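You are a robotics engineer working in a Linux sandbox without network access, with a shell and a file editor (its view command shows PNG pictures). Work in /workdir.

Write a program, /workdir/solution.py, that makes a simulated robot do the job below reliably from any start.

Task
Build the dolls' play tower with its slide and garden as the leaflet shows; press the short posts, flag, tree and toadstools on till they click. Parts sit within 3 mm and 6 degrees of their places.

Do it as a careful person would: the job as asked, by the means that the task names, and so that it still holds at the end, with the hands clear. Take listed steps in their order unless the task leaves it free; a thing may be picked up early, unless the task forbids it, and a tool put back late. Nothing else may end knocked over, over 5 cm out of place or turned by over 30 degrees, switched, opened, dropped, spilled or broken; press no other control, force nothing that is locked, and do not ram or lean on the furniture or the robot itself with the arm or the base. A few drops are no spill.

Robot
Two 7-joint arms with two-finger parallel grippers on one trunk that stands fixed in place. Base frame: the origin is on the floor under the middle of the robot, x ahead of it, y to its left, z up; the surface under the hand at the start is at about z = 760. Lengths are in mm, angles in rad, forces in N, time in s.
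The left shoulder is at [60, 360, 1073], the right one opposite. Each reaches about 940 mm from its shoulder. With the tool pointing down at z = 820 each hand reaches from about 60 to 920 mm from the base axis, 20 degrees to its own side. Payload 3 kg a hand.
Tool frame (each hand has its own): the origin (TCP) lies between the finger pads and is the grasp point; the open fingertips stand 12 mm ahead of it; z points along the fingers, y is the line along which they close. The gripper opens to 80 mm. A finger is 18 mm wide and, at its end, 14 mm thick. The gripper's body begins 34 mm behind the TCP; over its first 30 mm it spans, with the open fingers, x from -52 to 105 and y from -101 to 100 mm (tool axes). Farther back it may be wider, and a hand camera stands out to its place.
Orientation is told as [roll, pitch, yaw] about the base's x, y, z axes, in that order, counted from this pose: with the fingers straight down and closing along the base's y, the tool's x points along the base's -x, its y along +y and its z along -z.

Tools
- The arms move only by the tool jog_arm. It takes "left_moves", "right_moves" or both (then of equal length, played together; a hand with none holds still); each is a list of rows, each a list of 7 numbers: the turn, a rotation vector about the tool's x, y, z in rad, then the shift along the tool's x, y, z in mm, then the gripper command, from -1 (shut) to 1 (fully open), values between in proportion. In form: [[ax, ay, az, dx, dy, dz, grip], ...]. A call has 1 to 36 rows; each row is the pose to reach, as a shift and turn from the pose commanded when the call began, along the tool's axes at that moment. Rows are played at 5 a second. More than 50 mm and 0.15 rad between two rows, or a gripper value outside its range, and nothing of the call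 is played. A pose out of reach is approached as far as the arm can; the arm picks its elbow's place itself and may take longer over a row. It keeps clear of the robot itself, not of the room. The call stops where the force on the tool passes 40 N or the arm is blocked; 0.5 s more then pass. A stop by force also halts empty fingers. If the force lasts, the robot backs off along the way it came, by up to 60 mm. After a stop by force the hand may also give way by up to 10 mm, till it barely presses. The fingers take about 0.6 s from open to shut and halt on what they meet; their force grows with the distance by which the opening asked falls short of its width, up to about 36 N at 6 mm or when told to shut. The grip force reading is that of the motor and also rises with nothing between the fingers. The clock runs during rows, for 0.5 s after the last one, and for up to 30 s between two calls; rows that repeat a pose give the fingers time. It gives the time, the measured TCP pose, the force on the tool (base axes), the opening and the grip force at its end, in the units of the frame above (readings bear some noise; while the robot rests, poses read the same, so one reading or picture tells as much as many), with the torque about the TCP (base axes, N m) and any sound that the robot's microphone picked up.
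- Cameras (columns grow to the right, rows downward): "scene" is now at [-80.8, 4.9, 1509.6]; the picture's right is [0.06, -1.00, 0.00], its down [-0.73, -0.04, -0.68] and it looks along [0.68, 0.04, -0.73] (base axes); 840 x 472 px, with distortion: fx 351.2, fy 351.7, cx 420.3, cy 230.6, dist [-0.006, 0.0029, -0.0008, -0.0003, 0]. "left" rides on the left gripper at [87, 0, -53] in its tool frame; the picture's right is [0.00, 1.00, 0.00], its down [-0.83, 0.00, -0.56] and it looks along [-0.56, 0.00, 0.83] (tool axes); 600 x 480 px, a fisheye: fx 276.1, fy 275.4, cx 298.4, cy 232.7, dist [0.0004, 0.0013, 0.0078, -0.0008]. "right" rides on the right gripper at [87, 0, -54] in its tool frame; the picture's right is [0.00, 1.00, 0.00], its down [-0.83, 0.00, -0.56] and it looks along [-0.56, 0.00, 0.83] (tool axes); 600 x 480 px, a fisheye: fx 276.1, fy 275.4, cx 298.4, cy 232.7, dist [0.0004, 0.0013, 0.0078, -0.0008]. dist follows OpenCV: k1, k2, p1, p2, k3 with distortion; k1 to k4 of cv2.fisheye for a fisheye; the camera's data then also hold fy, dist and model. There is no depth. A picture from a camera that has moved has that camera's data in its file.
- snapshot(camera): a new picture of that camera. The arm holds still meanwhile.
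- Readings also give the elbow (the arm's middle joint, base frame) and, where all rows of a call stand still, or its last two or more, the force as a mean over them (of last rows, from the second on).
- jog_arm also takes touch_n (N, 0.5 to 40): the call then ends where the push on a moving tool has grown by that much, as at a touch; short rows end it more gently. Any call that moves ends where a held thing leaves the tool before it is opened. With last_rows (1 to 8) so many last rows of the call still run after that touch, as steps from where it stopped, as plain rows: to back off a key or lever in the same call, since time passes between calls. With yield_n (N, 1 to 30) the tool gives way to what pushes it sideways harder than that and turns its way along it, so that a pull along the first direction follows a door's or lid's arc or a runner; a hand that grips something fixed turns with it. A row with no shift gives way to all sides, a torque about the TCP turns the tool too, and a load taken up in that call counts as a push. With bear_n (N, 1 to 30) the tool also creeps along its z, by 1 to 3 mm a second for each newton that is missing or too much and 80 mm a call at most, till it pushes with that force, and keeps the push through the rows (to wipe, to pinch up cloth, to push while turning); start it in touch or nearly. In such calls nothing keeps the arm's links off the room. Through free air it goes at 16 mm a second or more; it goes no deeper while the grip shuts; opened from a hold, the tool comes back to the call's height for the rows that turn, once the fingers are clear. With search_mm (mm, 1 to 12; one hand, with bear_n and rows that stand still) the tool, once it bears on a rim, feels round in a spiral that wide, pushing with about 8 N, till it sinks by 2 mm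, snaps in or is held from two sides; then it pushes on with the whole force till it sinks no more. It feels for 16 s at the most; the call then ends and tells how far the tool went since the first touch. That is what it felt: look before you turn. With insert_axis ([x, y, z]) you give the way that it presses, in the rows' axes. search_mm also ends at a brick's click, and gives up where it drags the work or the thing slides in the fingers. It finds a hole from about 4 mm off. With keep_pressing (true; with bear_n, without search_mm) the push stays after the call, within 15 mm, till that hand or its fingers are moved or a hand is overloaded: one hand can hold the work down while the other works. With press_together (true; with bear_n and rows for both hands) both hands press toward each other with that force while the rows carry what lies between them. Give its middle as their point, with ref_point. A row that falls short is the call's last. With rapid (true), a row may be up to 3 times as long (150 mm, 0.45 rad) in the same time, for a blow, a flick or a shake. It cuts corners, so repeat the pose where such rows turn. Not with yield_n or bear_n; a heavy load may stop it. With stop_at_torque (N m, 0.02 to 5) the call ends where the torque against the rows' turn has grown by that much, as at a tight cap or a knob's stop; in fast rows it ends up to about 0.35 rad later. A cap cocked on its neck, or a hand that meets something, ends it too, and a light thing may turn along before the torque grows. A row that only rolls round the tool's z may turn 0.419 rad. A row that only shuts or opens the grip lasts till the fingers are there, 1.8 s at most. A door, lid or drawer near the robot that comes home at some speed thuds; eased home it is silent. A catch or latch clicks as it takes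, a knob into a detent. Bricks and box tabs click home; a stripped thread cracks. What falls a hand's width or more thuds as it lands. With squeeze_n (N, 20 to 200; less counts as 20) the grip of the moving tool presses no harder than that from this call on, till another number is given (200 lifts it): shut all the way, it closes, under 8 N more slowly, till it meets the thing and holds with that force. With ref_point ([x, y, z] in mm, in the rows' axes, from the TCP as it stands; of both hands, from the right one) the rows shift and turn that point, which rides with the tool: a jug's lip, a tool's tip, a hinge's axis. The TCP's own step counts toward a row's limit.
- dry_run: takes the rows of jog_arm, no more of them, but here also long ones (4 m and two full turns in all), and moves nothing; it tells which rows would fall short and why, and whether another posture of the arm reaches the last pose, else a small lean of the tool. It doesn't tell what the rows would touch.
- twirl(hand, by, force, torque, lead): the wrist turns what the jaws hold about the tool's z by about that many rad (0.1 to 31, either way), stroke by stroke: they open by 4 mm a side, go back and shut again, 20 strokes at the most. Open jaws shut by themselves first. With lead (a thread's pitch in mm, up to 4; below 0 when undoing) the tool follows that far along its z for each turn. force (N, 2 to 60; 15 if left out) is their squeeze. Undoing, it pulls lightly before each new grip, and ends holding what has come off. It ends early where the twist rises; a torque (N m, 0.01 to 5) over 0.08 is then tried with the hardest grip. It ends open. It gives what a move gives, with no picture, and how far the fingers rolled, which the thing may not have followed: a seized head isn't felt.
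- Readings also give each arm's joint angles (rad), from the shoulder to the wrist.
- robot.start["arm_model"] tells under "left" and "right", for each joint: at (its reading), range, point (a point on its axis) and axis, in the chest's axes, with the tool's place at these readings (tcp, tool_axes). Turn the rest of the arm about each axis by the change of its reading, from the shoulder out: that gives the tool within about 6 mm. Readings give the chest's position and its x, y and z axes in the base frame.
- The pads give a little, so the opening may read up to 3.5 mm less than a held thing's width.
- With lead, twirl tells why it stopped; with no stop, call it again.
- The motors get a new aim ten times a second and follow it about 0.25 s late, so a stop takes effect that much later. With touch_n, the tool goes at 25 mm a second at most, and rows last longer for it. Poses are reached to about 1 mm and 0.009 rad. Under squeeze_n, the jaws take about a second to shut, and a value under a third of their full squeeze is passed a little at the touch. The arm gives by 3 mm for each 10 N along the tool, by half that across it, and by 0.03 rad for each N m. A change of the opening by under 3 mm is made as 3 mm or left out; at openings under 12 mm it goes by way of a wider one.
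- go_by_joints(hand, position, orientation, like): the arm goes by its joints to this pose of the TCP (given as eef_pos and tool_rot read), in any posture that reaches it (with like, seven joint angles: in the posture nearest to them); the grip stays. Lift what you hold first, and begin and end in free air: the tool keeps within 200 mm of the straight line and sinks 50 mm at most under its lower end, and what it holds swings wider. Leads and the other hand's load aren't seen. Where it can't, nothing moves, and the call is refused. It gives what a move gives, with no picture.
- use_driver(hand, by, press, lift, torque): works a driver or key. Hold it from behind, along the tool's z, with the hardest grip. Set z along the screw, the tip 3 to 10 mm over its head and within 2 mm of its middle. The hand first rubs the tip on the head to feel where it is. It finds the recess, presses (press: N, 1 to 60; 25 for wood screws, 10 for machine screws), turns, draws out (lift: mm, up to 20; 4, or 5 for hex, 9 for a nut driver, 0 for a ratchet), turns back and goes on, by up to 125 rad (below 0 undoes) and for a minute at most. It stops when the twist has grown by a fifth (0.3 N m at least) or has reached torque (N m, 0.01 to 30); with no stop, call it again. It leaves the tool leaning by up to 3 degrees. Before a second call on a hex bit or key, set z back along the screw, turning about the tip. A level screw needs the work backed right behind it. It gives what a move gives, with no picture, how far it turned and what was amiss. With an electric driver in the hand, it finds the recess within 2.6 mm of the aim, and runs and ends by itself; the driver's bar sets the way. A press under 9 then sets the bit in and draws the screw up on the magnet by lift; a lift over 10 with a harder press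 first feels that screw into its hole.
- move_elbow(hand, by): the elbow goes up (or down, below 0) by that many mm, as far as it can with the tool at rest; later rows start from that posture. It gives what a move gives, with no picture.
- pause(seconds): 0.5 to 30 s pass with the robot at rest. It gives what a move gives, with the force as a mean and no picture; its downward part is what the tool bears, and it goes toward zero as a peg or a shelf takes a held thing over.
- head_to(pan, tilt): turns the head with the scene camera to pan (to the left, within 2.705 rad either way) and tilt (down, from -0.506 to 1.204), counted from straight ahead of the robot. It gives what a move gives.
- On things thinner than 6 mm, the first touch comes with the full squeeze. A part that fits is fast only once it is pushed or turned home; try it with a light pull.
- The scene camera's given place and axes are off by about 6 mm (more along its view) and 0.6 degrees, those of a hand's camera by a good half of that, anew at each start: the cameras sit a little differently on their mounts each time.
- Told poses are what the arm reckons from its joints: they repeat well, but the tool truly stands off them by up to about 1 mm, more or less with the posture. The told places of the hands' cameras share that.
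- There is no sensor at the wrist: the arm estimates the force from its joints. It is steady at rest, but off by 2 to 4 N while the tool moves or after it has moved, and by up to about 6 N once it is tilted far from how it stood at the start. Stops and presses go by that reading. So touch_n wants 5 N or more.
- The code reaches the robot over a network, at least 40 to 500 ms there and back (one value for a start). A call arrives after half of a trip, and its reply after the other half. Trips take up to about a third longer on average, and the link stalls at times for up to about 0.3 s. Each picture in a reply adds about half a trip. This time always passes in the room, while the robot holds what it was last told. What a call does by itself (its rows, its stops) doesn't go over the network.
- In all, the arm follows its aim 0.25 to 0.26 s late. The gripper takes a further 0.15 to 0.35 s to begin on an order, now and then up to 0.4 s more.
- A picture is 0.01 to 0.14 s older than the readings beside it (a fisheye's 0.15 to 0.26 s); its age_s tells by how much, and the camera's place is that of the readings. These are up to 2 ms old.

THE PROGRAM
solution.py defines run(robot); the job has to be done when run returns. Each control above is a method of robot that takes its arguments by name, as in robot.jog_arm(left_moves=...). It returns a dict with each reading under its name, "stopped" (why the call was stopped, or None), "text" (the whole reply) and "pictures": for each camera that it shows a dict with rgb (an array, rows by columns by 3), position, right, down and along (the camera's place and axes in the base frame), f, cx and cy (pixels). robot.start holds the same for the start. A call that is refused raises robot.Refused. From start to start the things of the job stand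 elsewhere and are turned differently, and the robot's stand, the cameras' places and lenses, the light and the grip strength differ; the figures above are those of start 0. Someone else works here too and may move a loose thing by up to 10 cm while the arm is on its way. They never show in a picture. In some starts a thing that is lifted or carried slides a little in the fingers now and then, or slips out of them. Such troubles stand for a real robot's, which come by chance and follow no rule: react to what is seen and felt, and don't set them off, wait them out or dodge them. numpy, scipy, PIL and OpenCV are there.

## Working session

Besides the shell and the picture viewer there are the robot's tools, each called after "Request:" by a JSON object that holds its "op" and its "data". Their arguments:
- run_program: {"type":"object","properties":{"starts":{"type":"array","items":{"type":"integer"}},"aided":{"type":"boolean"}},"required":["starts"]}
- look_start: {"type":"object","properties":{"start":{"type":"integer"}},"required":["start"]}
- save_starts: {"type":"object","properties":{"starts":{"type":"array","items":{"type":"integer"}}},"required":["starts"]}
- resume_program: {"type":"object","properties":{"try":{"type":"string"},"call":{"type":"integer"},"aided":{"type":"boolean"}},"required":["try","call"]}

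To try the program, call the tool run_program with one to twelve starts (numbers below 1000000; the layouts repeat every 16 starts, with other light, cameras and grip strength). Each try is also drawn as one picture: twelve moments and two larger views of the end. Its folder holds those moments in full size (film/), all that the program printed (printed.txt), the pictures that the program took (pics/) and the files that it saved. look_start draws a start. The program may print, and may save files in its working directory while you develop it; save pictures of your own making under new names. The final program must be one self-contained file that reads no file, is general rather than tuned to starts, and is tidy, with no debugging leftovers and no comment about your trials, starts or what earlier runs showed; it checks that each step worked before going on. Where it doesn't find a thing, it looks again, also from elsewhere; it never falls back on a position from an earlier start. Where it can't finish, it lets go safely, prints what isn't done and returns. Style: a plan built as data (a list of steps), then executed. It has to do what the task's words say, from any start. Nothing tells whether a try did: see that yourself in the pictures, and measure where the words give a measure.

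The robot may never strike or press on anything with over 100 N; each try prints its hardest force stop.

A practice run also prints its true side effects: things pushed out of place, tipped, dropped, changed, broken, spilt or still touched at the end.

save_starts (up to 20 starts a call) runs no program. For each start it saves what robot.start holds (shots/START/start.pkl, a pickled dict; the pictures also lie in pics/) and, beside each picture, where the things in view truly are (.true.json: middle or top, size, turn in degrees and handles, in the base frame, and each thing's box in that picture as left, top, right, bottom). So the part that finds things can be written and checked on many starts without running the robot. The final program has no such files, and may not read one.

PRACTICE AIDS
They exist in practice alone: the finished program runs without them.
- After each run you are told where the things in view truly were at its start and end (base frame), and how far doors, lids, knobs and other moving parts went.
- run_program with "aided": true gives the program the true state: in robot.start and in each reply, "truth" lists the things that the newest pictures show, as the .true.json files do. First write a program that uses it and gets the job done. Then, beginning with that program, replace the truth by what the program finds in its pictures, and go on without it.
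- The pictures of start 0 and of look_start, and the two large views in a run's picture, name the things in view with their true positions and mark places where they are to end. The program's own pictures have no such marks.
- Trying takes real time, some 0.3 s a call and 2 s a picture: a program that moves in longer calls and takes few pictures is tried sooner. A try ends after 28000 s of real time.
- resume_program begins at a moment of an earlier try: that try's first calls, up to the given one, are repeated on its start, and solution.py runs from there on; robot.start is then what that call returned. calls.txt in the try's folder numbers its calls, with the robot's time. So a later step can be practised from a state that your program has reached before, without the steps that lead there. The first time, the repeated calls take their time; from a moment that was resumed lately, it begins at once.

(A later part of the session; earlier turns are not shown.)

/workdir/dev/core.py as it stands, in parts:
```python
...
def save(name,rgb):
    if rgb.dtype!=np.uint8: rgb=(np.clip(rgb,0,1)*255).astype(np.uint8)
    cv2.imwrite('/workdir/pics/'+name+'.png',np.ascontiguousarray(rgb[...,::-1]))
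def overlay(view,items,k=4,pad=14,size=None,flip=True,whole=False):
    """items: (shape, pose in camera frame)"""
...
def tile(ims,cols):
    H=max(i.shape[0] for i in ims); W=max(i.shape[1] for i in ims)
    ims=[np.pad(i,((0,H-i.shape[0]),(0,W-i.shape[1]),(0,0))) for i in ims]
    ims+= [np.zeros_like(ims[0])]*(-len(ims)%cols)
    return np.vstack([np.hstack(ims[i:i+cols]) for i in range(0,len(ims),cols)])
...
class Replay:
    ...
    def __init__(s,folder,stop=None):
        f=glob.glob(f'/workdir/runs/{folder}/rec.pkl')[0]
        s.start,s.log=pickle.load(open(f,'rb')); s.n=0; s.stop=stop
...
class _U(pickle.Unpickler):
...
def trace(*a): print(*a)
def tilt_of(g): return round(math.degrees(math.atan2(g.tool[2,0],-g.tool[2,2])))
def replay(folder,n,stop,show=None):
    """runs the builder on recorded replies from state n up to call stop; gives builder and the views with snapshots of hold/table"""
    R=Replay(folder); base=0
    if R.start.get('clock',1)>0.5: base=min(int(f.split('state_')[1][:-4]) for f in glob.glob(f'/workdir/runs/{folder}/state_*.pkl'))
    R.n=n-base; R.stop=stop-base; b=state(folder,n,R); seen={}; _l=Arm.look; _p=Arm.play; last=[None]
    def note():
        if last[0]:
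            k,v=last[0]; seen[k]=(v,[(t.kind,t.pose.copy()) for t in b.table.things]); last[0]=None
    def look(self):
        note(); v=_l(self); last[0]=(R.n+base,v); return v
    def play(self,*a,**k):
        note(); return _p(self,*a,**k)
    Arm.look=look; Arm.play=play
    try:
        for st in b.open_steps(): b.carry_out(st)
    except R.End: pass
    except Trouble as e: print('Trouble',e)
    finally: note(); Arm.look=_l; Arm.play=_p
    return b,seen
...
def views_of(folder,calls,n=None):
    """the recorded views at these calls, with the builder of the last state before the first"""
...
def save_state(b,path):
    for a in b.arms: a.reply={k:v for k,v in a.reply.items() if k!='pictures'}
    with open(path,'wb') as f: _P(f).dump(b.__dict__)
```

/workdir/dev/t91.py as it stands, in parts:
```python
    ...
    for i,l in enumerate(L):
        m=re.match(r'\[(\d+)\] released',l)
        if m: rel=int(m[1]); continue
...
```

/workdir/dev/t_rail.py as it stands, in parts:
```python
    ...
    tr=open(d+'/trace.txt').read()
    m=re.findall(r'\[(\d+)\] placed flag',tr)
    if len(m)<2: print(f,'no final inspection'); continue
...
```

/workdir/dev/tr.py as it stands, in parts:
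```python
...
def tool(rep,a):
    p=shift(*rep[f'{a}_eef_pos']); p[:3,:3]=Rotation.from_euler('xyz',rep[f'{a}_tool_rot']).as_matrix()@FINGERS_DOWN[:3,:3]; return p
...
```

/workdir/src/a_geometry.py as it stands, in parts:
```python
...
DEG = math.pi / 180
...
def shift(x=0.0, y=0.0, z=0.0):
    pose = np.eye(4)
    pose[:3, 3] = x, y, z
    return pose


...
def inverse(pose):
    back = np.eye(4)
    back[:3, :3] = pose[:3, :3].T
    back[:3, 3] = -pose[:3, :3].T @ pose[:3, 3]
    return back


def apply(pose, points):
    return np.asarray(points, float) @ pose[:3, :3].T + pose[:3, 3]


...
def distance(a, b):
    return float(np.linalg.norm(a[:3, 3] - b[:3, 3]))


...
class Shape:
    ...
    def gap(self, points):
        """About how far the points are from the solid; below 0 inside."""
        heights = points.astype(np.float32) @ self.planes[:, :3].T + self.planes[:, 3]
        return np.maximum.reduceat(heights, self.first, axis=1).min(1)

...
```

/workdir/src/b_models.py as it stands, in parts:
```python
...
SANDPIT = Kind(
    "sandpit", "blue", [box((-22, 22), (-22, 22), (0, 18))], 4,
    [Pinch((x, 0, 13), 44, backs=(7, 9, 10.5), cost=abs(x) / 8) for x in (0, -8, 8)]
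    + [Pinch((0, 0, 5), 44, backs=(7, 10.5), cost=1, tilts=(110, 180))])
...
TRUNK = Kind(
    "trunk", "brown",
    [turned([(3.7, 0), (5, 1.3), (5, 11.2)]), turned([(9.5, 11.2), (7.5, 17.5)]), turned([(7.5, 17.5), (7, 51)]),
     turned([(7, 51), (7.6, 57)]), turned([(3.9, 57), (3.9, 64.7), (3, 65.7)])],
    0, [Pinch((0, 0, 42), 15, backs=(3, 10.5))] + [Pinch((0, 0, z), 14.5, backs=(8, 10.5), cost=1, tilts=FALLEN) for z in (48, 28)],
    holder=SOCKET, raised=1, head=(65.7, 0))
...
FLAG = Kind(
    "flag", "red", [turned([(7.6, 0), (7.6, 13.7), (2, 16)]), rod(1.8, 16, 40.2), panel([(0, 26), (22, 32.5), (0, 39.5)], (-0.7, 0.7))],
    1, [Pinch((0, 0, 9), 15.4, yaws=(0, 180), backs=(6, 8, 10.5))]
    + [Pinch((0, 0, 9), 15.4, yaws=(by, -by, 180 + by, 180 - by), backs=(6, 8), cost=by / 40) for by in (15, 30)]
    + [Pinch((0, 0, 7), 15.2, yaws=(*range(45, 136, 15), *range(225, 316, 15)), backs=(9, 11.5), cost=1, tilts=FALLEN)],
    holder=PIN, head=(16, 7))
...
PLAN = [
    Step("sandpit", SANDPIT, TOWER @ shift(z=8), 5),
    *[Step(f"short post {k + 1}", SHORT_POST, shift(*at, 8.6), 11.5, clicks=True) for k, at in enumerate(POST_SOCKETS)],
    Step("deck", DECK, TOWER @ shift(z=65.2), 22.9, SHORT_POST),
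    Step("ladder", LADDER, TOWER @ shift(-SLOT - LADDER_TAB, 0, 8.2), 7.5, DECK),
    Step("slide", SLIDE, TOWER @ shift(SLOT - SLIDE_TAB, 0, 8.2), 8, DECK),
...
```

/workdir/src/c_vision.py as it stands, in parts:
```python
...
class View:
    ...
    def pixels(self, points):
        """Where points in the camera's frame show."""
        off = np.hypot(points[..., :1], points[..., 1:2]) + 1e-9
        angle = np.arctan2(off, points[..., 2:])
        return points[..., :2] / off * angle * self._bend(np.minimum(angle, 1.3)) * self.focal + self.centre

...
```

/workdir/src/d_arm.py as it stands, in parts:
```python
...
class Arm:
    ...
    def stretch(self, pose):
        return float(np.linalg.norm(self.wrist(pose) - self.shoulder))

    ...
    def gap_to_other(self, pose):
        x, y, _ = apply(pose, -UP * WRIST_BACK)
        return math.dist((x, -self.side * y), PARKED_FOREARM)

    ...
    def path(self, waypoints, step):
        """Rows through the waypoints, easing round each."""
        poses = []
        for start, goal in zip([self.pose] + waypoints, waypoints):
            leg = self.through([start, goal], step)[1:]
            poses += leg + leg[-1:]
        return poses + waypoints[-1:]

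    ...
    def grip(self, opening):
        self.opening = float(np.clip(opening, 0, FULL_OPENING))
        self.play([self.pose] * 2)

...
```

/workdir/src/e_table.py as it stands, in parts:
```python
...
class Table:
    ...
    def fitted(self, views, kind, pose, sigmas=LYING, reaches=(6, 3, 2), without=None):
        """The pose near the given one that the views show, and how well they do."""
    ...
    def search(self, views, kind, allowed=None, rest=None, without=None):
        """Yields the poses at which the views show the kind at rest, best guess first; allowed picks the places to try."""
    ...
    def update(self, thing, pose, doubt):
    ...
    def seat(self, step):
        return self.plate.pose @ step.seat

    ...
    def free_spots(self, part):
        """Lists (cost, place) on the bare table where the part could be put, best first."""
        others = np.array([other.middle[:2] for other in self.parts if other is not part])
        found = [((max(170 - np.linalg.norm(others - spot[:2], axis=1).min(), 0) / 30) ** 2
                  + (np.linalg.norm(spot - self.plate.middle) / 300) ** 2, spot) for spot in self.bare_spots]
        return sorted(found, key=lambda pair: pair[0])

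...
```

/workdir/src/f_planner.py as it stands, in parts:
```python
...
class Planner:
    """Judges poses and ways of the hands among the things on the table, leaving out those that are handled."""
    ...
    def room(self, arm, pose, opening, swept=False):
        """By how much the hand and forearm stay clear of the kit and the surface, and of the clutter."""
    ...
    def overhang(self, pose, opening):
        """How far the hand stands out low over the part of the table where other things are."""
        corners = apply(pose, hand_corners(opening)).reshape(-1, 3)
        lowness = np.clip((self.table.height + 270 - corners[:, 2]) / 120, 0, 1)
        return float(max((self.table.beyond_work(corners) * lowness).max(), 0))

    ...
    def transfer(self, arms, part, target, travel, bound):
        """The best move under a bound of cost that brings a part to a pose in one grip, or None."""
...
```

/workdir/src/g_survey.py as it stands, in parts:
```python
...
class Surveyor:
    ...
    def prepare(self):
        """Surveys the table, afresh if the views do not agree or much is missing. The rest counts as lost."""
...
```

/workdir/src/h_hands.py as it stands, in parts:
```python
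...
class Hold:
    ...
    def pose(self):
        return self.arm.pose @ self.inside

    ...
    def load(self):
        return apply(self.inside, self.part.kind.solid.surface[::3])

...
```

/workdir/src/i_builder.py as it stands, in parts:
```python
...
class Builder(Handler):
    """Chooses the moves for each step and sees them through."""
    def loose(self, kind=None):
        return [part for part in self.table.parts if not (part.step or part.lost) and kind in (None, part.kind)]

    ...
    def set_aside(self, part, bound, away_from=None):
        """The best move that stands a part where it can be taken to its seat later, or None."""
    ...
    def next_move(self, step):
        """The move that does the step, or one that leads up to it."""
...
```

View /workdir/pics/w.png

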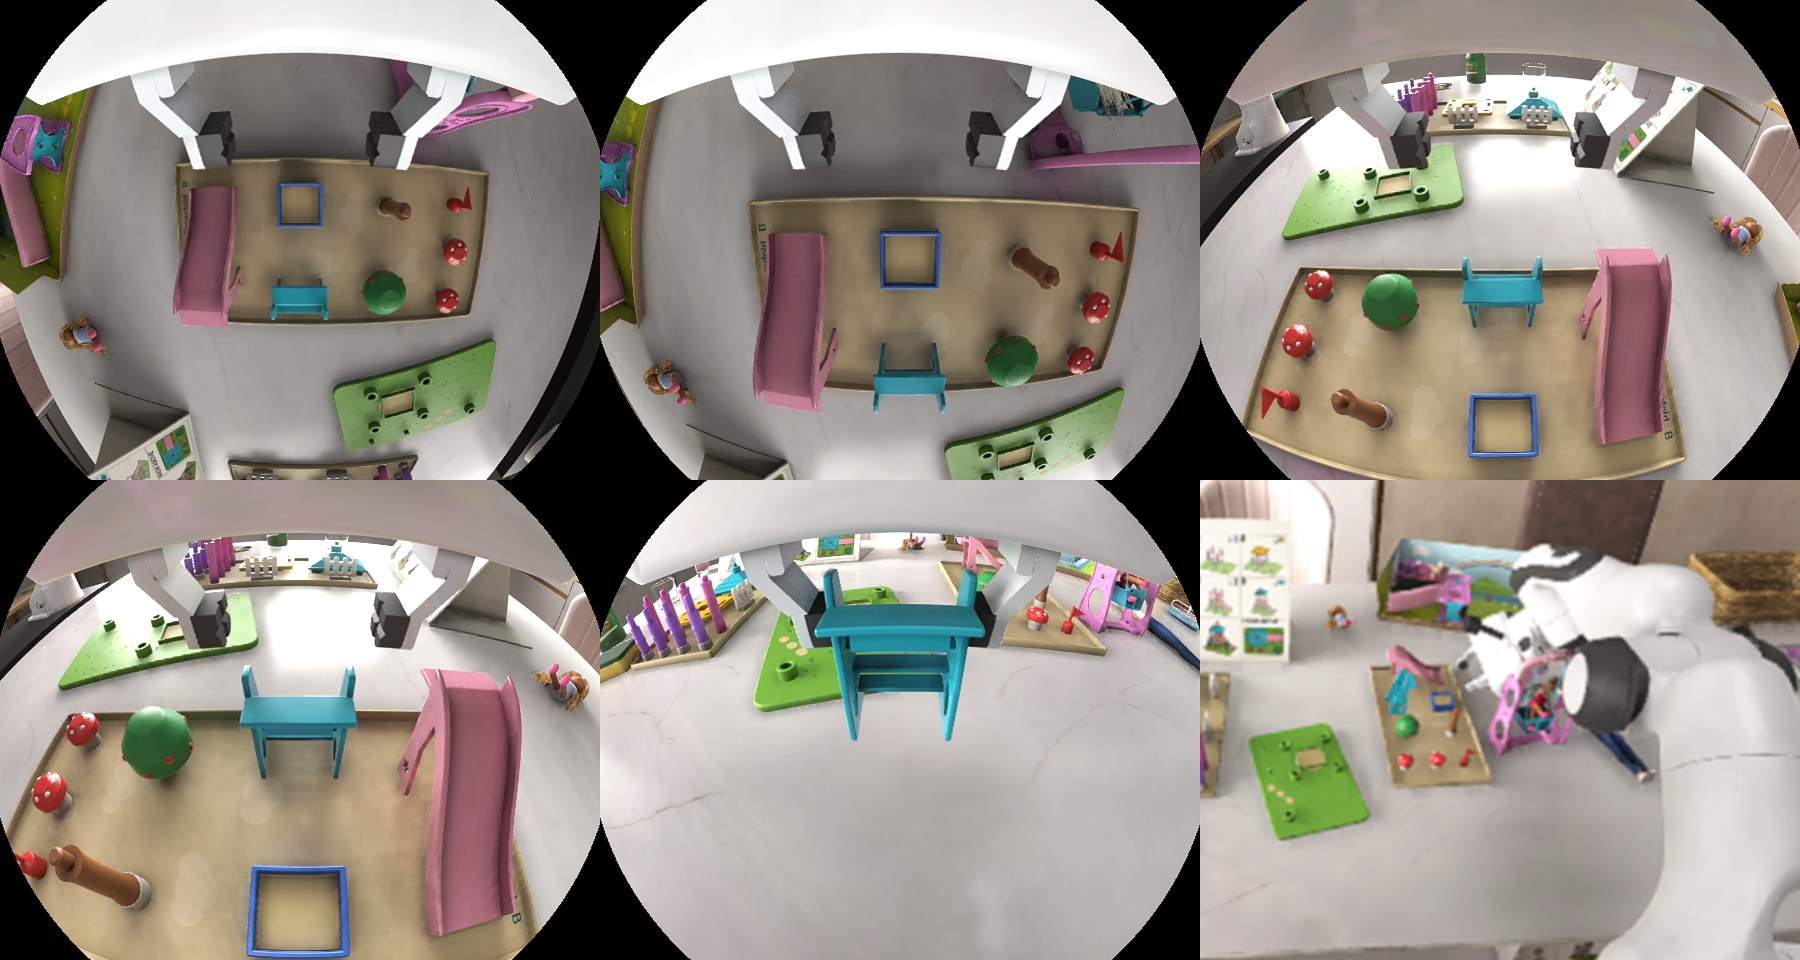

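Request:
{"op": "save_starts", "data": {"starts": [105]}}

```text
shots/105: start.pkl, pics/000_scene.true.json, pics/000_right.true.json, pics/000_left.true.json
```

```bash
cd /workdir/dev && cat > frompics.py <<'EOF'
from core import *
def surveyed(folder,start):
    """replays the survey of a clean run from its pictures"""
    st=pickle.load(open(f'/workdir/shots/{start}/start.pkl','rb'))
    files=[f for f in sorted(glob.glob(f'/workdir/runs/{folder}/pics/*.json'),key=lambda f:int(os.path.basename(f).split('_')[0])) if not os.path.basename(f).startswith('000')]
    class R(FakeRobot):
        n=0
        def snapshot(s,camera):
            f=files[s.n]; s.n+=1; assert camera in f,(camera,f)
            return {'pictures':{camera:{**json.load(open(f)),'rgb':cv2.imread(f[:-4]+'png')[...,::-1]}}}
    r=R(st); b=Builder(r); views=[]
    def travel(arm,goal): arm.pose=goal
    b.travel=travel
    look=b.look
    def keep(arm): views.append(look(arm)); return views[-1]
    b.look=keep
    b.prepare(); return b,views,r
if __name__=='__main__':
    b,views,r=surveyed('053_start105',105)
    t=b.table; print(len(t.parts),len(t.clutter))
    m=b.next_move(PLAN[0]); print(m.part.kind.name,m.cost,m.take.cost,m.take.tool)
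    P=Planner(t,m.part)
    for z in (0,-20,-45): print(z,P.room(m.take.arm,m.take.tool@shift(z=z),m.take.grip.opening,True))
    del b.travel,b.look
    for a in b.arms: a.robot=None
    save_state(b,'/tmp/s105.pkl')
    ims=[]
    for v in views:
        if v.arm.name!='right': continue
        im=(np.clip(v.rgb,0,1)*255).astype(np.uint8).copy()
        c=t.clutter[(t.clutter[:,1]<-330)]
        for u in v.pixels(apply(inverse(v.pose),c)).astype(int):
            if 0<=u[0]<600 and 0<=u[1]<480: im[u[1],u[0]]=(0,255,0)
        ims.append(im[::-1,::-1])
    save('v',tile(ims[:2]+ims[-4:],3))
EOF
timeout 550 python frompics.py 2>&1 | tail -12
```

```text
left [ 3.22 -2.49  2.99] [ 0.3  -0.22 -0.04] 0.85 [618.98 -10.49 760.  ]
right [-1.9  -2.42 -3.12] [-0.4   0.29 -0.07] 0.84 [619.38  -8.96 760.  ]
tray [-0.12 -0.6   0.17 -0.    0.    0.  ] 0.72 1902
tray [-1.99  1.2  -0.21 -0.    0.   -0.  ] 0.48 1280
20 2133
sandpit 575.6659705940248 568.5723217549813 [[  -0.01    1.     -0.01  811.25]
 [   0.67    0.01    0.74 -311.14]
 [   0.74   -0.     -0.67  783.74]
 [   0.      0.      0.      1.  ]]
0 (7.819701194763184, -55.004188537597656)
-20 (20.559255599975586, -63.796897888183594)
-45 (22.0, -53.42198944091797)
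```

```bash
cd /workdir/dev && cat > t105.py <<'EOF'
from core import *
import core
b=Builder.__new__(Builder); b.__dict__.update(core._U(open('/tmp/s105.pkl','rb')).load())
t=b.table; step=PLAN[0]; part=b.loose(SANDPIT)[0]; seat=t.seat(step)
print(part.pose[:3,3])
print('direct',Planner(t,part).transfer(b.arms,part,seat,step.travel,1e9) and Planner(t,part).transfer(b.arms,part,seat,step.travel,1e9).cost)
for other in b.loose():
    if other is not part and min(distance(other.pose, part.pose), distance(other.pose, seat)) < 140:
        freed=Planner(t,part,other).transfer(b.arms,part,seat,step.travel,1e9)
        m=b.set_aside(other,1e9,part.pose)
        print(other.kind.name,other.pose[:3,3],freed and freed.cost,m and (m.cost,m.take.cost,m.put.cost))
print(len(t.bare_spots),t.free_spots(part)[:6])
EOF
timeout 550 python t105.py
```

```text
[ 811.14 -303.34  763.72]
direct 582.2381285266523
slide [ 900.11 -258.34  764.41] 582.2381285266523 (np.float64(8.680190067389152), 4.195230973990173, 0.035115426808562215)
ladder [ 809.21 -210.99  765.1 ] 56.81884334131253 (np.float64(1.7045601529041723), 0.37024042908080707, 0.03550868211791756)
crown [ 719.6  -214.52  764.15] 582.2381285266523 (np.float64(0.7858247279304419), 0.24638756783622826, 0.00643117489599947)
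trunk [ 721.01 -304.57  765.74] 6.307189030880336 None
28 [(np.float64(0.5143079649289143), array([418., -84., 760.])), (np.float64(0.6425494932334814), array([ 418., -140.,  760.])), (np.float64(0.6982307405995343), array([418., 140., 760.])), (np.float64(0.7245841304998741), array([ 474., -196.,  760.])), (np.float64(0.7412094655177855), array([362., -28., 760.])), (np.float64(0.7523457149909961), array([362.,  28., 760.]))]
```

View /workdir/pics/v.png

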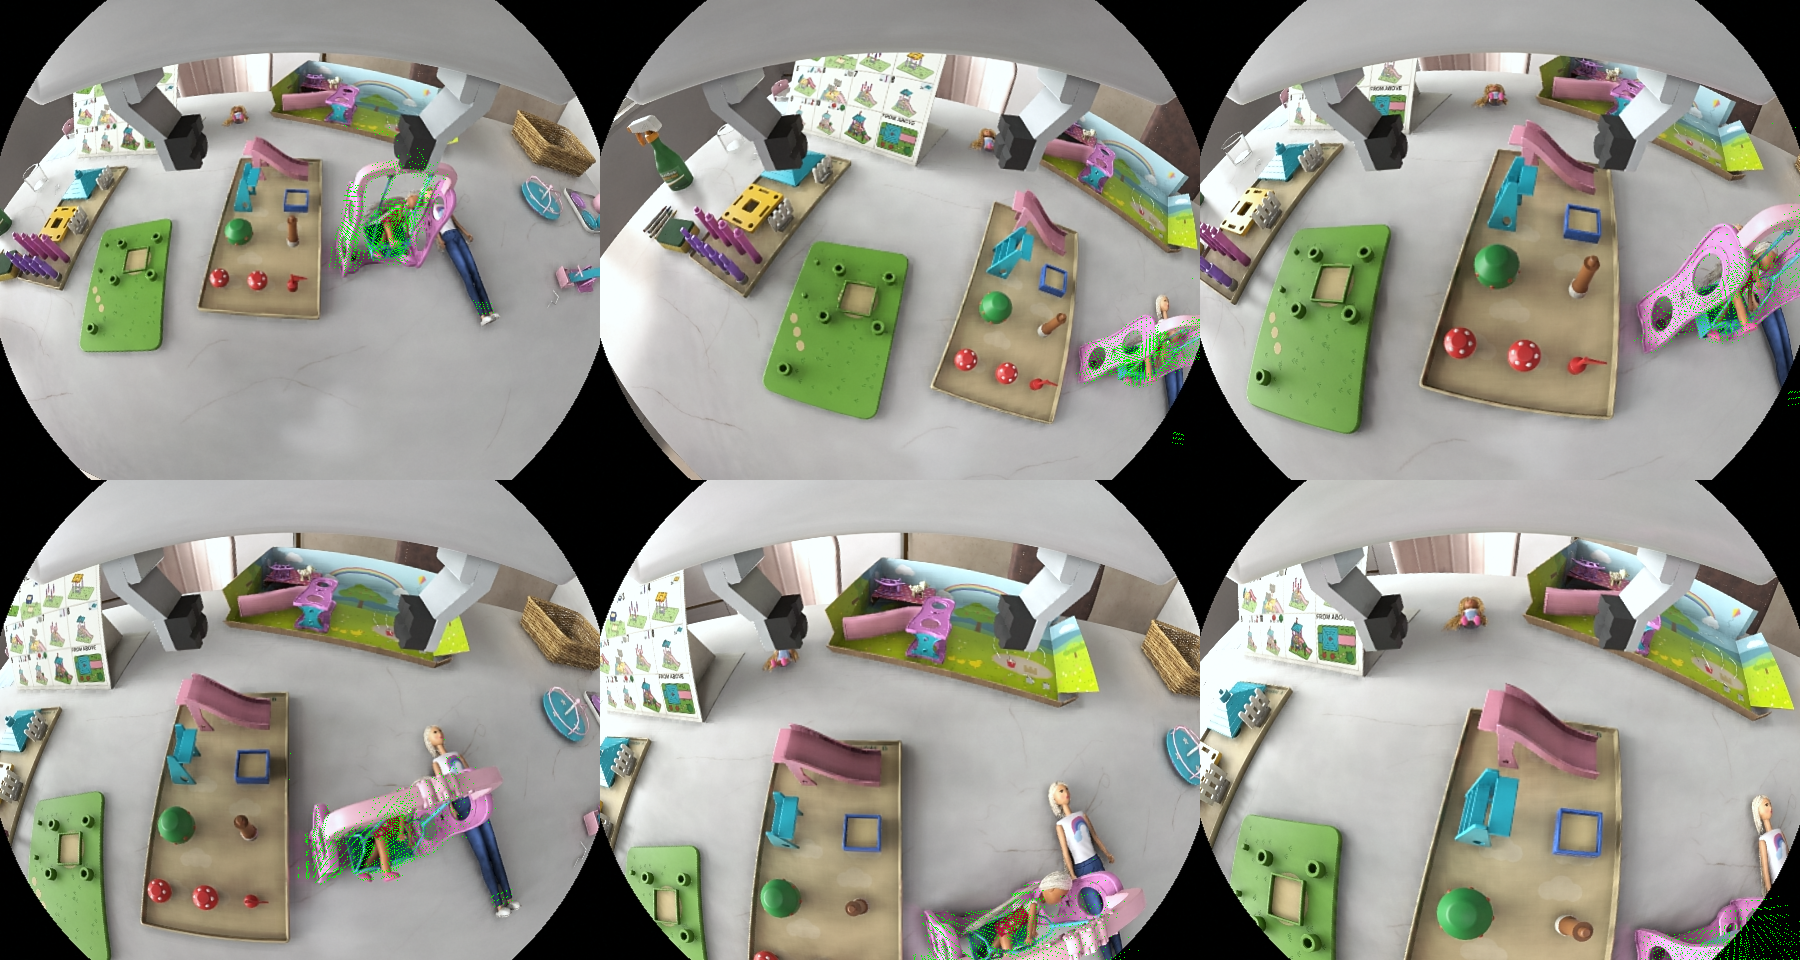

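```bash
cd /workdir/dev && cat > t105b.py <<'EOF'
from core import *
import core,itertools
b=Builder.__new__(Builder); b.__dict__.update(core._U(open('/tmp/s105.pkl','rb')).load())
t=b.table; step=PLAN[0]; part=b.loose(SANDPIT)[0]; seat=t.seat(step)
near=[o for o in b.loose() if o is not part and distance(o.pose,part.pose)<140]
for n in (1,2,3):
  for os_ in itertools.combinations([o for o in near if o.kind is not TRUNK],n):
    P=Planner(t,part,*os_); m=P.transfer(b.arms,part,seat,step.travel,100)
    if m:
        a=m.take.arm
        print([o.kind.name for o in os_],round(m.cost,1),a.name,round(m.take.cost,1),round(m.put.cost,1),tilt_of(m.take.grip),m.take.tool[:3,2],P.room(a,m.take.tool,m.take.grip.opening,True),a.stretch(m.take.tool),a.gap_to_other(m.take.tool),P.overhang(m.take.tool,55))
for o in near: print(o.kind.name,part.kind.solid.gap(apply(inverse(part.pose) @ o.pose, o.kind.solid.surface)).min())
EOF
timeout 550 python t105b.py; cd ..; for f in runs/0{30,33,36,51}_*/trace.txt; do echo $f $(grep "==" $f | awk '{c=$NF; if (c>15) printf "%s:%s:%s ", $3,$4,c}'); done
```

```text
['ladder'] 56.8 right 53.4 0.8 16 [ 0.28  0.   -0.96] (-0.5491552352905273, -7.137081146240234) 626.8346337490332 918.0761698543109 57.810876653622586
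['slide', 'ladder'] 6.7 right 1.4 1.5 32 [ 0.01 -0.53 -0.85] (3.3790740966796875, 22.0) 690.8516500223869 863.3906776794422 21.277073602921572
['ladder', 'crown'] 56.8 right 53.4 0.8 16 [ 0.28  0.   -0.96] (-0.5491552352905273, -7.137081146240234) 626.8346337490332 918.0761698543109 57.810876653622586
['slide', 'ladder', 'crown'] 6.7 right 1.4 1.5 32 [ 0.01 -0.53 -0.85] (3.3790740966796875, 22.0) 690.8516500223869 863.3906776794422 21.277073602921572
slide 42.5449
ladder 45.28018
crown 52.03045
trunk 58.705093
runs/030_start67/trace.txt
runs/030_start72/trace.txt ladder:None:49.4 sandpit:sandpit:43.2
runs/030_start75/trace.txt
runs/030_start77/trace.txt toadstool:None:29.5 flag:flag:21.5
runs/030_start84/trace.txt
runs/030_start90/trace.txt
runs/030_start94/trace.txt ladder:None:15.3 tall:post:18.0
runs/030_start95/trace.txt
runs/033_start100/trace.txt slide:slide:27.9
runs/033_start110/trace.txt ladder:None:32.2 slide:None:16.7
runs/033_start111/trace.txt slide:slide:22.0
runs/033_start66/trace.txt ladder:None:41.6 slide:None:16.6
runs/033_start70/trace.txt
runs/033_start73/trace.txt
runs/033_start88/trace.txt ladder:None:31.9 slide:None:15.7
runs/033_start92/trace.txt
runs/036_start104/trace.txt ladder:None:48.7
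runs/036_start106/trace.txt
runs/036_start65/trace.txt ladder:None:23.1
runs/036_start69/trace.txt
runs/036_start71/trace.txt slide:slide:22.0
runs/036_start83/trace.txt
runs/036_start91/trace.txt
runs/036_start93/trace.txt
runs/051_start109/trace.txt
runs/051_start116/trace.txt slide:slide:29.4
runs/051_start126/trace.txt ladder:None:49.8 slide:None:16.9
runs/051_start76/trace.txt
runs/051_start82/trace.txt ladder:None:46.3 slide:None:17.2
runs/051_start86/trace.txt
runs/051_start89/trace.txt ladder:None:54.7 slide:None:15.7
runs/051_start96/trace.txt ladder:None:33.8
```

```bash
cd /workdir && for f in runs/0{30,33,36,51}_*/trace.txt; do echo $f $(grep "placed flag" $f | sed 's/.*\] \[\(.*\)\] [0-9].*plate.*/\1/' | awk '{printf "%s ", $3}'); done; awk '/state flag/,/state toadstool 1/' runs/051_start116/trace.txt
```

```text
runs/030_start67/trace.txt 1.58 2.11
runs/030_start72/trace.txt
runs/030_start75/trace.txt 1.94 1.2
runs/030_start77/trace.txt 0.43 0.71
runs/030_start84/trace.txt 0.19 1.03
runs/030_start90/trace.txt -1.03 1.19
runs/030_start94/trace.txt
runs/030_start95/trace.txt -1.67 3.39
runs/033_start100/trace.txt 0.53 1.19
runs/033_start110/trace.txt -0.84 1.24
runs/033_start111/trace.txt -0.5 0.73
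runs/033_start66/trace.txt 2.45 0.62
runs/033_start70/trace.txt 0.48 0.93
runs/033_start73/trace.txt 1.55 1.43
runs/033_start88/trace.txt
runs/033_start92/trace.txt -0.3 0.92
runs/036_start104/trace.txt -1.42 -1.89
runs/036_start106/trace.txt -1.46 -0.01
runs/036_start65/trace.txt 3.05 0.79
runs/036_start69/trace.txt 0.89 0.13
runs/036_start71/trace.txt 0.9 -0.76
runs/036_start83/trace.txt -0.54 1.
runs/036_start91/trace.txt -2.12 -0.19
runs/036_start93/trace.txt
runs/051_start109/trace.txt 0.83 1.
runs/051_start116/trace.txt 0.29 4.75
runs/051_start126/trace.txt -1.42 2.95
runs/051_start76/trace.txt -0.65 -1.13
runs/051_start82/trace.txt 1.19 2.44
runs/051_start86/trace.txt -0.32 -0.12
runs/051_start89/trace.txt 0.91 -0.07
runs/051_start96/trace.txt -0.74 -0.31
[473] state flag
[473] == flag flag right 8 8 (0, 0, 9) 2.6
[477] part [-0.18  0.22  0.15 -0.    0.    0.  ] 0.95 0.98 371
[482] hold [-0.1 -0.  -0.3] [-0.1 -0.  -0.2] 0.92 0.99 183 
[482] plate [-0.33  0.11  0.08] [-0.    0.   -0.15] 0.97 427
[482] host [0.91 0.15 0.08] [ 0.04 -0.01 -0.17] 0.89 491
[482] off [ 0.62 -1.12 57.46] 0.5
[484] hold [-0.1  0.  -0.4] [ 0.  -0.1 -0. ] 0.90 0.99 180 
[484] plate [0.06 0.13 0.18] [-0.01  0.   -0.03] 0.97 887
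[484] host [0.04 0.19 0.26] [-0.04 -0.05 -0.08] 0.88 1016
[484] off [-0.04 -0.82 22.19] 0.3
[486] hold [-0.2  0.  -0.4] [-0.  -0.1 -0.2] 0.88 0.99 175 
[486] plate [0.24 0.12 0.15] [-0.01  0.    0.02] 0.98 934
[486] host [0.08 0.26 0.34] [-0.07 -0.09 -0.13] 0.96 1164
[486] off [-0.13 -0.24 12.48] 0.4
[486] lined [-0.13 -0.24 12.48] 0.4
[487] heard snap
[487] sunk [-1.    1.28  1.87] [1.9 0.5 0.1]
[488] centred [ 0.73 -1.22 -0.  ] [-0.07  0.98 -2.64]
[491] released 0.91 0.96 202 0.03 0.12 8
[493] elbow right 36 [ 299. -338. 1294.] [ 265. -293. 1318.] 0.6 [-0.2   0.67  1.    1.41 -0.52  1.46  0.39] [ 0.14  0.49  0.49  1.42 -0.21  1.38  0.23]
[494] plate [-0.14 -0.53 -0.05] [-0.01 -0.   -0.  ] 0.96 892
[494] placed flag [0.64 0.17 0.54] [-0.13  0.04  0.29] 0.77 0.93 287 plate [623.13 -62.75 760.  ]
[494] state toadstool 1
```

```bash
cd /workdir/dev && grep -n "placed flag" ../runs/051_start116/trace.txt && cat > tflag.py <<'EOF'
from core import *
f='051_start116'
R=Replay(f); snaps=[k+1 for k,(nm,_,_) in enumerate(R.log) if nm=='snapshot' and k+1>=486]
b,views=views_of(f,snaps,494)
t=b.table; flag=[p for p in t.parts if p.kind is FLAG][0]; ims=[]
for c,v in zip(snaps,views):
    pose,r=t.fitted([v],FLAG,t.seat(flag.step),(3,3,3,.02,.02,.3),(14,8,4,2,2),flag)
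    if r.sought>40:
        print(c,r.values[:3],r.values[3:]/DEG,round(r.share,2),round(r.matched))
        im=overlay(v,[(FLAG.looks[0][0],inverse(v.pose)@pose)],size=(260,260),pad=10); cv2.putText(im,f'{c} {r.values[5]/DEG:.1f}',(3,18),0,.6,(0,0,255),2); ims.append(im)
save('v',tile(ims,6))
EOF
python tflag.py
```

```text
371:[494] placed flag [0.64 0.17 0.54] [-0.13  0.04  0.29] 0.77 0.93 287 plate [623.13 -62.75 760.  ]
440:[572] placed flag [ 0.11 -1.23 -0.56] [1.13 0.76 4.75] 0.62 0.94 299 plate [624.02 -64.01 760.  ]
486 [2.95 0.67 1.89] [-0.09  0.23 19.84] 0.33 48
491 [0.92 0.57 0.88] [-0.15 -0.02  4.23] 0.97 213
494 [-0.18 -0.51  0.76] [0.09 0.28 4.91] 0.95 151
517 [-0.88 -1.45  0.64] [0.06 0.1  3.41] 0.81 185
541 [-0.1  -1.69  0.14] [ 0.01 -0.11  5.22] 0.85 178
566 [ 0.35 -0.56  0.8 ] [-0.02 -0.02 -2.1 ] 0.94 68
568 [ 0.68 -0.98  0.45] [-0.07 -0.1   0.9 ] 0.84 115
570 [-0.01 -0.92 -1.  ] [ 0.02 -0.07  5.37] 0.96 84
572 [ 2.08 -2.54  0.4 ] [ 0.64 -0.29  7.5 ] 0.88 181
```

View /workdir/pics/v.png

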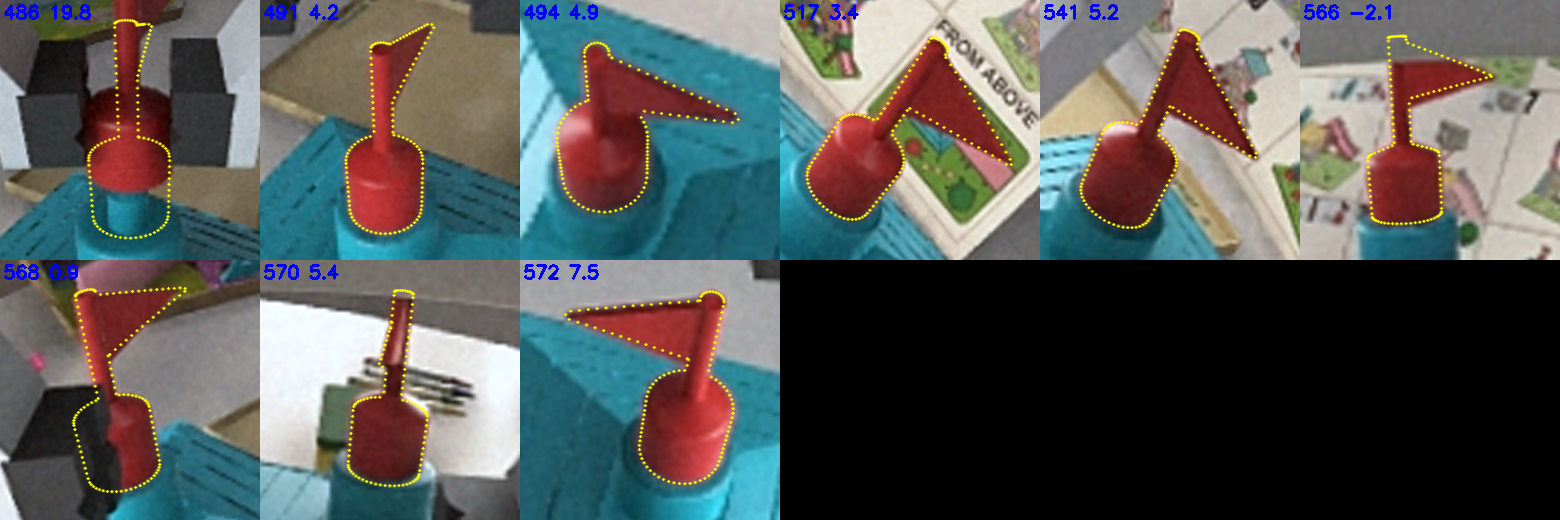

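```bash
cd /workdir/dev && cat > tflag2.py <<'EOF'
from core import *
import re,core
core.trace=lambda *a:None
ims=[]
for d in sorted(glob.glob('/workdir/runs/0[35][0136]_start*')):
    f=os.path.basename(d)
    if f[:3] not in('030','033','036','051') or not os.path.exists(d+'/rec.pkl'): continue
    tr=open(d+'/trace.txt').read()
    if 'placed flag' not in tr: continue
    seg=tr[tr.index('state flag'):]; seg=seg[:seg.index('\n',seg.index('placed flag'))]
    holds=[int(x) for x in re.findall(r'\[(\d+)\] hold',seg)][-3:]; rel=int(re.findall(r'\[(\d+)\] released',seg)[-1]); pl=int(re.findall(r'\[(\d+)\] placed flag',seg)[-1])
    line=re.findall(r'== flag.*',seg)[-1]
    n=min(k for k in (int(x.split('state_')[1][:-4]) for x in glob.glob(d+'/state_*.pkl')) if k>=pl)
    b,views=views_of(f,holds+[rel,pl],n)
    t=b.table; flag=[p for p in t.parts if p.kind is FLAG][0]; out=[]
    seat=t.seat(flag.step)
    for k,v in enumerate(views):
        if k<3:
            inside=inverse(views[2].tool)@shift(z=12.5)@seat
            pose0=v.tool@inside
            sig=(2,2,3,.01,.01,.3)
        else: pose0=seat; sig=(3,3,3,.02,.02,.3)
        pose,r=t.fitted([v],FLAG,pose0,sig,(14,8,4,2,2),flag)
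        out.append(f'{r.values[5]/DEG:5.1f}({r.share:.2f})')
        if k==2:
            im=overlay(v,[(FLAG.looks[0][0],inverse(v.pose)@pose)],size=(200,260),pad=10); cv2.putText(im,f'{f[9:]} {r.values[5]/DEG:.1f}',(3,18),0,.6,(0,0,255),2); ims.append(im)
    print(f,*out,line[3:], 'pennant along tool x %.2f'%(views[2].tool[:3,0]@seat[:3,0]))
save('v',tile(ims,8))
EOF
timeout 560 python tflag2.py
```

```text
030_start67  -2.7(0.82)  -1.3(0.76)  -1.5(0.75)  -0.5(0.98)   0.0(0.95) flag flag right 16 16 (0, 0, 9) 2.9 pennant along tool x -0.93
030_start75   6.9(1.00)   3.6(1.00)   5.6(1.00)  -0.7(0.93)  -0.7(0.90) flag flag right 0 0 (0, 0, 9) 2.2 pennant along tool x -1.00
030_start77   0.2(0.84)  -0.3(0.80)   0.1(0.81)   0.8(0.95)   1.3(0.94) flag flag right 40 40 (0, 0, 7) 21.5 pennant along tool x 0.55
030_start84  -4.1(0.91)  -4.5(0.89)  -4.3(0.88)  -0.6(0.95)   0.5(0.96) flag flag right 8 8 (0, 0, 9) 2.7 pennant along tool x -0.86
030_start90   2.7(0.99)   2.8(0.97)   2.4(1.00)   0.7(0.95)   0.2(0.97) flag flag left 8 8 (0, 0, 9) 2.2 pennant along tool x -0.99
030_start95  -3.3(0.85)  -1.4(0.85)  -1.0(0.82)   0.5(0.96)   1.9(0.91) flag flag right 16 16 (0, 0, 9) 3.6 pennant along tool x -0.83
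033_start100  -2.8(0.93)  -2.6(0.93)  -7.7(0.92)   0.2(0.97)   1.1(0.94) flag flag right 8 8 (0, 0, 9) 2.5 pennant along tool x -0.86
033_start110   3.3(0.94)   2.3(0.98)   2.7(0.98)  -0.0(0.97)  -0.4(0.94) flag flag left 0 0 (0, 0, 9) 0.9 pennant along tool x -1.00
033_start111   0.3(0.91)   0.3(0.89)   0.3(0.89)  -0.2(0.95)   0.6(0.93) flag flag right 16 16 (0, 0, 9) 4.4 pennant along tool x 0.83
033_start66  -2.8(0.70)  -2.2(0.73)  -2.2(0.70)   0.1(0.92)   1.1(0.85) flag flag right 0 0 (0, 0, 9) 2.5 pennant along tool x -0.96
033_start70   0.0(0.80)  -0.0(0.87)   0.0(0.90)   0.4(0.94)   0.3(0.97) flag flag right 8 8 (0, 0, 9) 2.7 pennant along tool x 0.95
033_start73  -0.6(1.00)  -2.5(0.93)  -2.1(0.95)  -0.9(0.94)   2.3(0.80) flag flag right 8 8 (0, 0, 9) 2.9 pennant along tool x -0.99
033_start92  -5.0(1.00)  -5.2(1.00)  -5.1(1.00)   0.1(0.95)  -2.0(0.96) flag flag right 0 0 (0, 0, 9) 1.5 pennant along tool x -1.00
036_start104   3.6(0.91)   3.6(0.86)   3.5(0.84)  -0.6(0.97)  -1.9(0.91) flag flag left 0 0 (0, 0, 9) 2.1 pennant along tool x -1.00
036_start106   1.0(0.95)   0.7(0.93)  -0.2(0.98)   0.1(0.92)  -1.3(0.97) flag flag left 8 8 (0, 0, 9) 2.9 pennant along tool x -0.96
036_start65   3.6(1.00)   3.5(0.99)   3.1(0.96)   3.9(0.89)   1.6(0.87) flag flag right 0 0 (0, 0, 9) 1.3 pennant along tool x 1.00
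036_start69  -3.7(0.87)  -3.9(0.87)  -3.9(0.84)  10.0(0.94)   8.6(0.93) flag flag right 0 0 (0, 0, 9) 1.8 pennant along tool x -1.00
036_start71  -4.2(0.86)  -3.2(0.77)  -4.6(0.83)  -5.9(0.96)  -2.3(0.81) flag flag right 16 16 (0, 0, 9) 3.5 pennant along tool x -0.92
036_start83  -3.2(0.96)  -3.0(0.98)  -3.0(0.98)  -0.6(0.95)  -0.0(0.90) flag flag right 8 8 (0, 0, 9) 2.1 pennant along tool x -0.99
036_start91  -0.3(0.89)  -0.2(0.92)  -0.4(0.91)  -0.0(0.94)  -1.6(0.92) flag flag right 8 8 (0, 0, 9) 2.7 pennant along tool x -0.96
051_start109   3.9(0.96)   3.7(0.96)  -1.8(0.97)   0.4(1.00)   1.6(0.93) flag flag right 8 8 (0, 0, 9) 1.9 pennant along tool x -0.99
051_start116  -2.3(0.92)  -5.8(0.90)  -2.4(0.89)   4.2(0.97)   4.9(0.95) flag flag right 8 8 (0, 0, 9) 2.6 pennant along tool x -0.86
051_start126  -1.8(0.88)  -1.5(0.85)  -0.7(0.87)   0.5(0.94)   0.3(0.89) flag flag right 0 0 (0, 0, 9) 3.3 pennant along tool x -0.86
051_start76  -5.4(0.98)  -5.4(1.00)  -5.4(1.00)  -0.5(0.97)  -2.3(0.96) flag flag right 0 0 (0, 0, 9) 1.5 pennant along tool x -1.00
051_start82   3.1(0.87)   3.1(0.97)   3.1(0.97)   0.5(0.98)  -1.9(0.85) flag flag left 8 8 (0, 0, 9) 2.5 pennant along tool x -0.99
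051_start86   0.1(0.77)  -0.4(0.70)   1.2(0.84)  -0.1(0.93)   0.5(0.94) flag flag right 8 8 (0, 0, 9) 2.8 pennant along tool x 0.96
051_start89   4.8(0.99)   5.1(0.98)   0.6(1.00)  -0.8(0.99)   0.4(0.86) flag flag right 8 8 (0, 0, 9) 3.0 pennant along tool x -0.99
051_start96   1.8(1.00)   1.8(0.99)   1.7(1.00)  -0.9(0.96)  -0.2(0.93) flag flag left 0 0 (0, 0, 9) 1.9 pennant along tool x -1.00
```

```bash
cd /workdir/dev && cat > tflag3.py <<'EOF'
from core import *
import re,core
core.trace=lambda *a:None
ims=[]
for f in ('036_start69','036_start71','036_start65','051_start116'):
    d='/workdir/runs/'+f; tr=open(d+'/trace.txt').read()
    seg=tr[tr.index('state flag'):]; seg=seg[:seg.index('\n',seg.index('placed flag'))]
    print(f,'\n'.join(l for l in seg.split('\n') if re.search('lined|sunk|heard|press|centred|search|TROUBLE',l)))
    holds=[int(x) for x in re.findall(r'\[(\d+)\] hold',seg)][-1:]; rel=int(re.findall(r'\[(\d+)\] released',seg)[-1]); pl=int(re.findall(r'\[(\d+)\] placed flag',seg)[-1])
    n=min(k for k in (int(x.split('state_')[1][:-4]) for x in glob.glob(d+'/state_*.pkl')) if k>=pl)
    R=Replay(f); last=[k+1 for k,(nm,_,_) in enumerate(R.log) if nm=='snapshot'][-4:]
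    b,views=views_of(f,holds+[rel,pl]+last[1:],n)
    t=b.table; flag=[p for p in t.parts if p.kind is FLAG][0]
    seat=t.seat(flag.step)
    for k,v in enumerate(views):
        pose,r=t.fitted([v],FLAG,shift(z=12.5*(k==0))@seat,(3,3,3,.01,.01,.001),(14,8,4,2,2),flag)
        im=overlay(v,[(FLAG.looks[0][0],inverse(v.pose)@pose)],size=(270,300),pad=8); cv2.putText(im,f'{f[9:]}',(3,18),0,.6,(0,0,255),2); ims.append(im)
save('v',tile(ims,6))
EOF
timeout 560 python tflag3.py
```

```text
036_start69 [467] lined [ 0.19 -0.23 13.03] 0.2
[468] heard snap
[468] sunk [0.33 0.08 0.13] [ 0.7 -0.3  0.7]
[469] centred [-0.93 -1.88  0.  ] [-0.03  0.09 -0.01]
036_start71 [518] lined [-0.08 -0.11 12.88] 0.3
[519] sunk [0.39 0.48 8.78] [0.5 0.2 2.6]
[521] heard snap
[521] sunk [ 0.39 -0.56 -0.01] [ 1.1 -0.9  0.4]
[522] centred [1.11 0.01 0.  ] [ 0.29 -0.2  -0.4 ]
036_start65 [587] sunk [ 0.52 -0.57 -0.42] [ 0.1 -1.3  1.1]
[604] lined [ 0.   -0.09 13.4 ] 0.2
[605] heard snap
[605] sunk [ 0.92  0.46 -0.15] [ 0.5 -1.6  2.8]
[606] centred [-0.59 -2.1   0.  ] [-0.02  0.4   0.34]
051_start116 [486] lined [-0.13 -0.24 12.48] 0.4
[487] heard snap
[487] sunk [-1.    1.28  1.87] [1.9 0.5 0.1]
[488] centred [ 0.73 -1.22 -0.  ] [-0.07  0.98 -2.64]
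```

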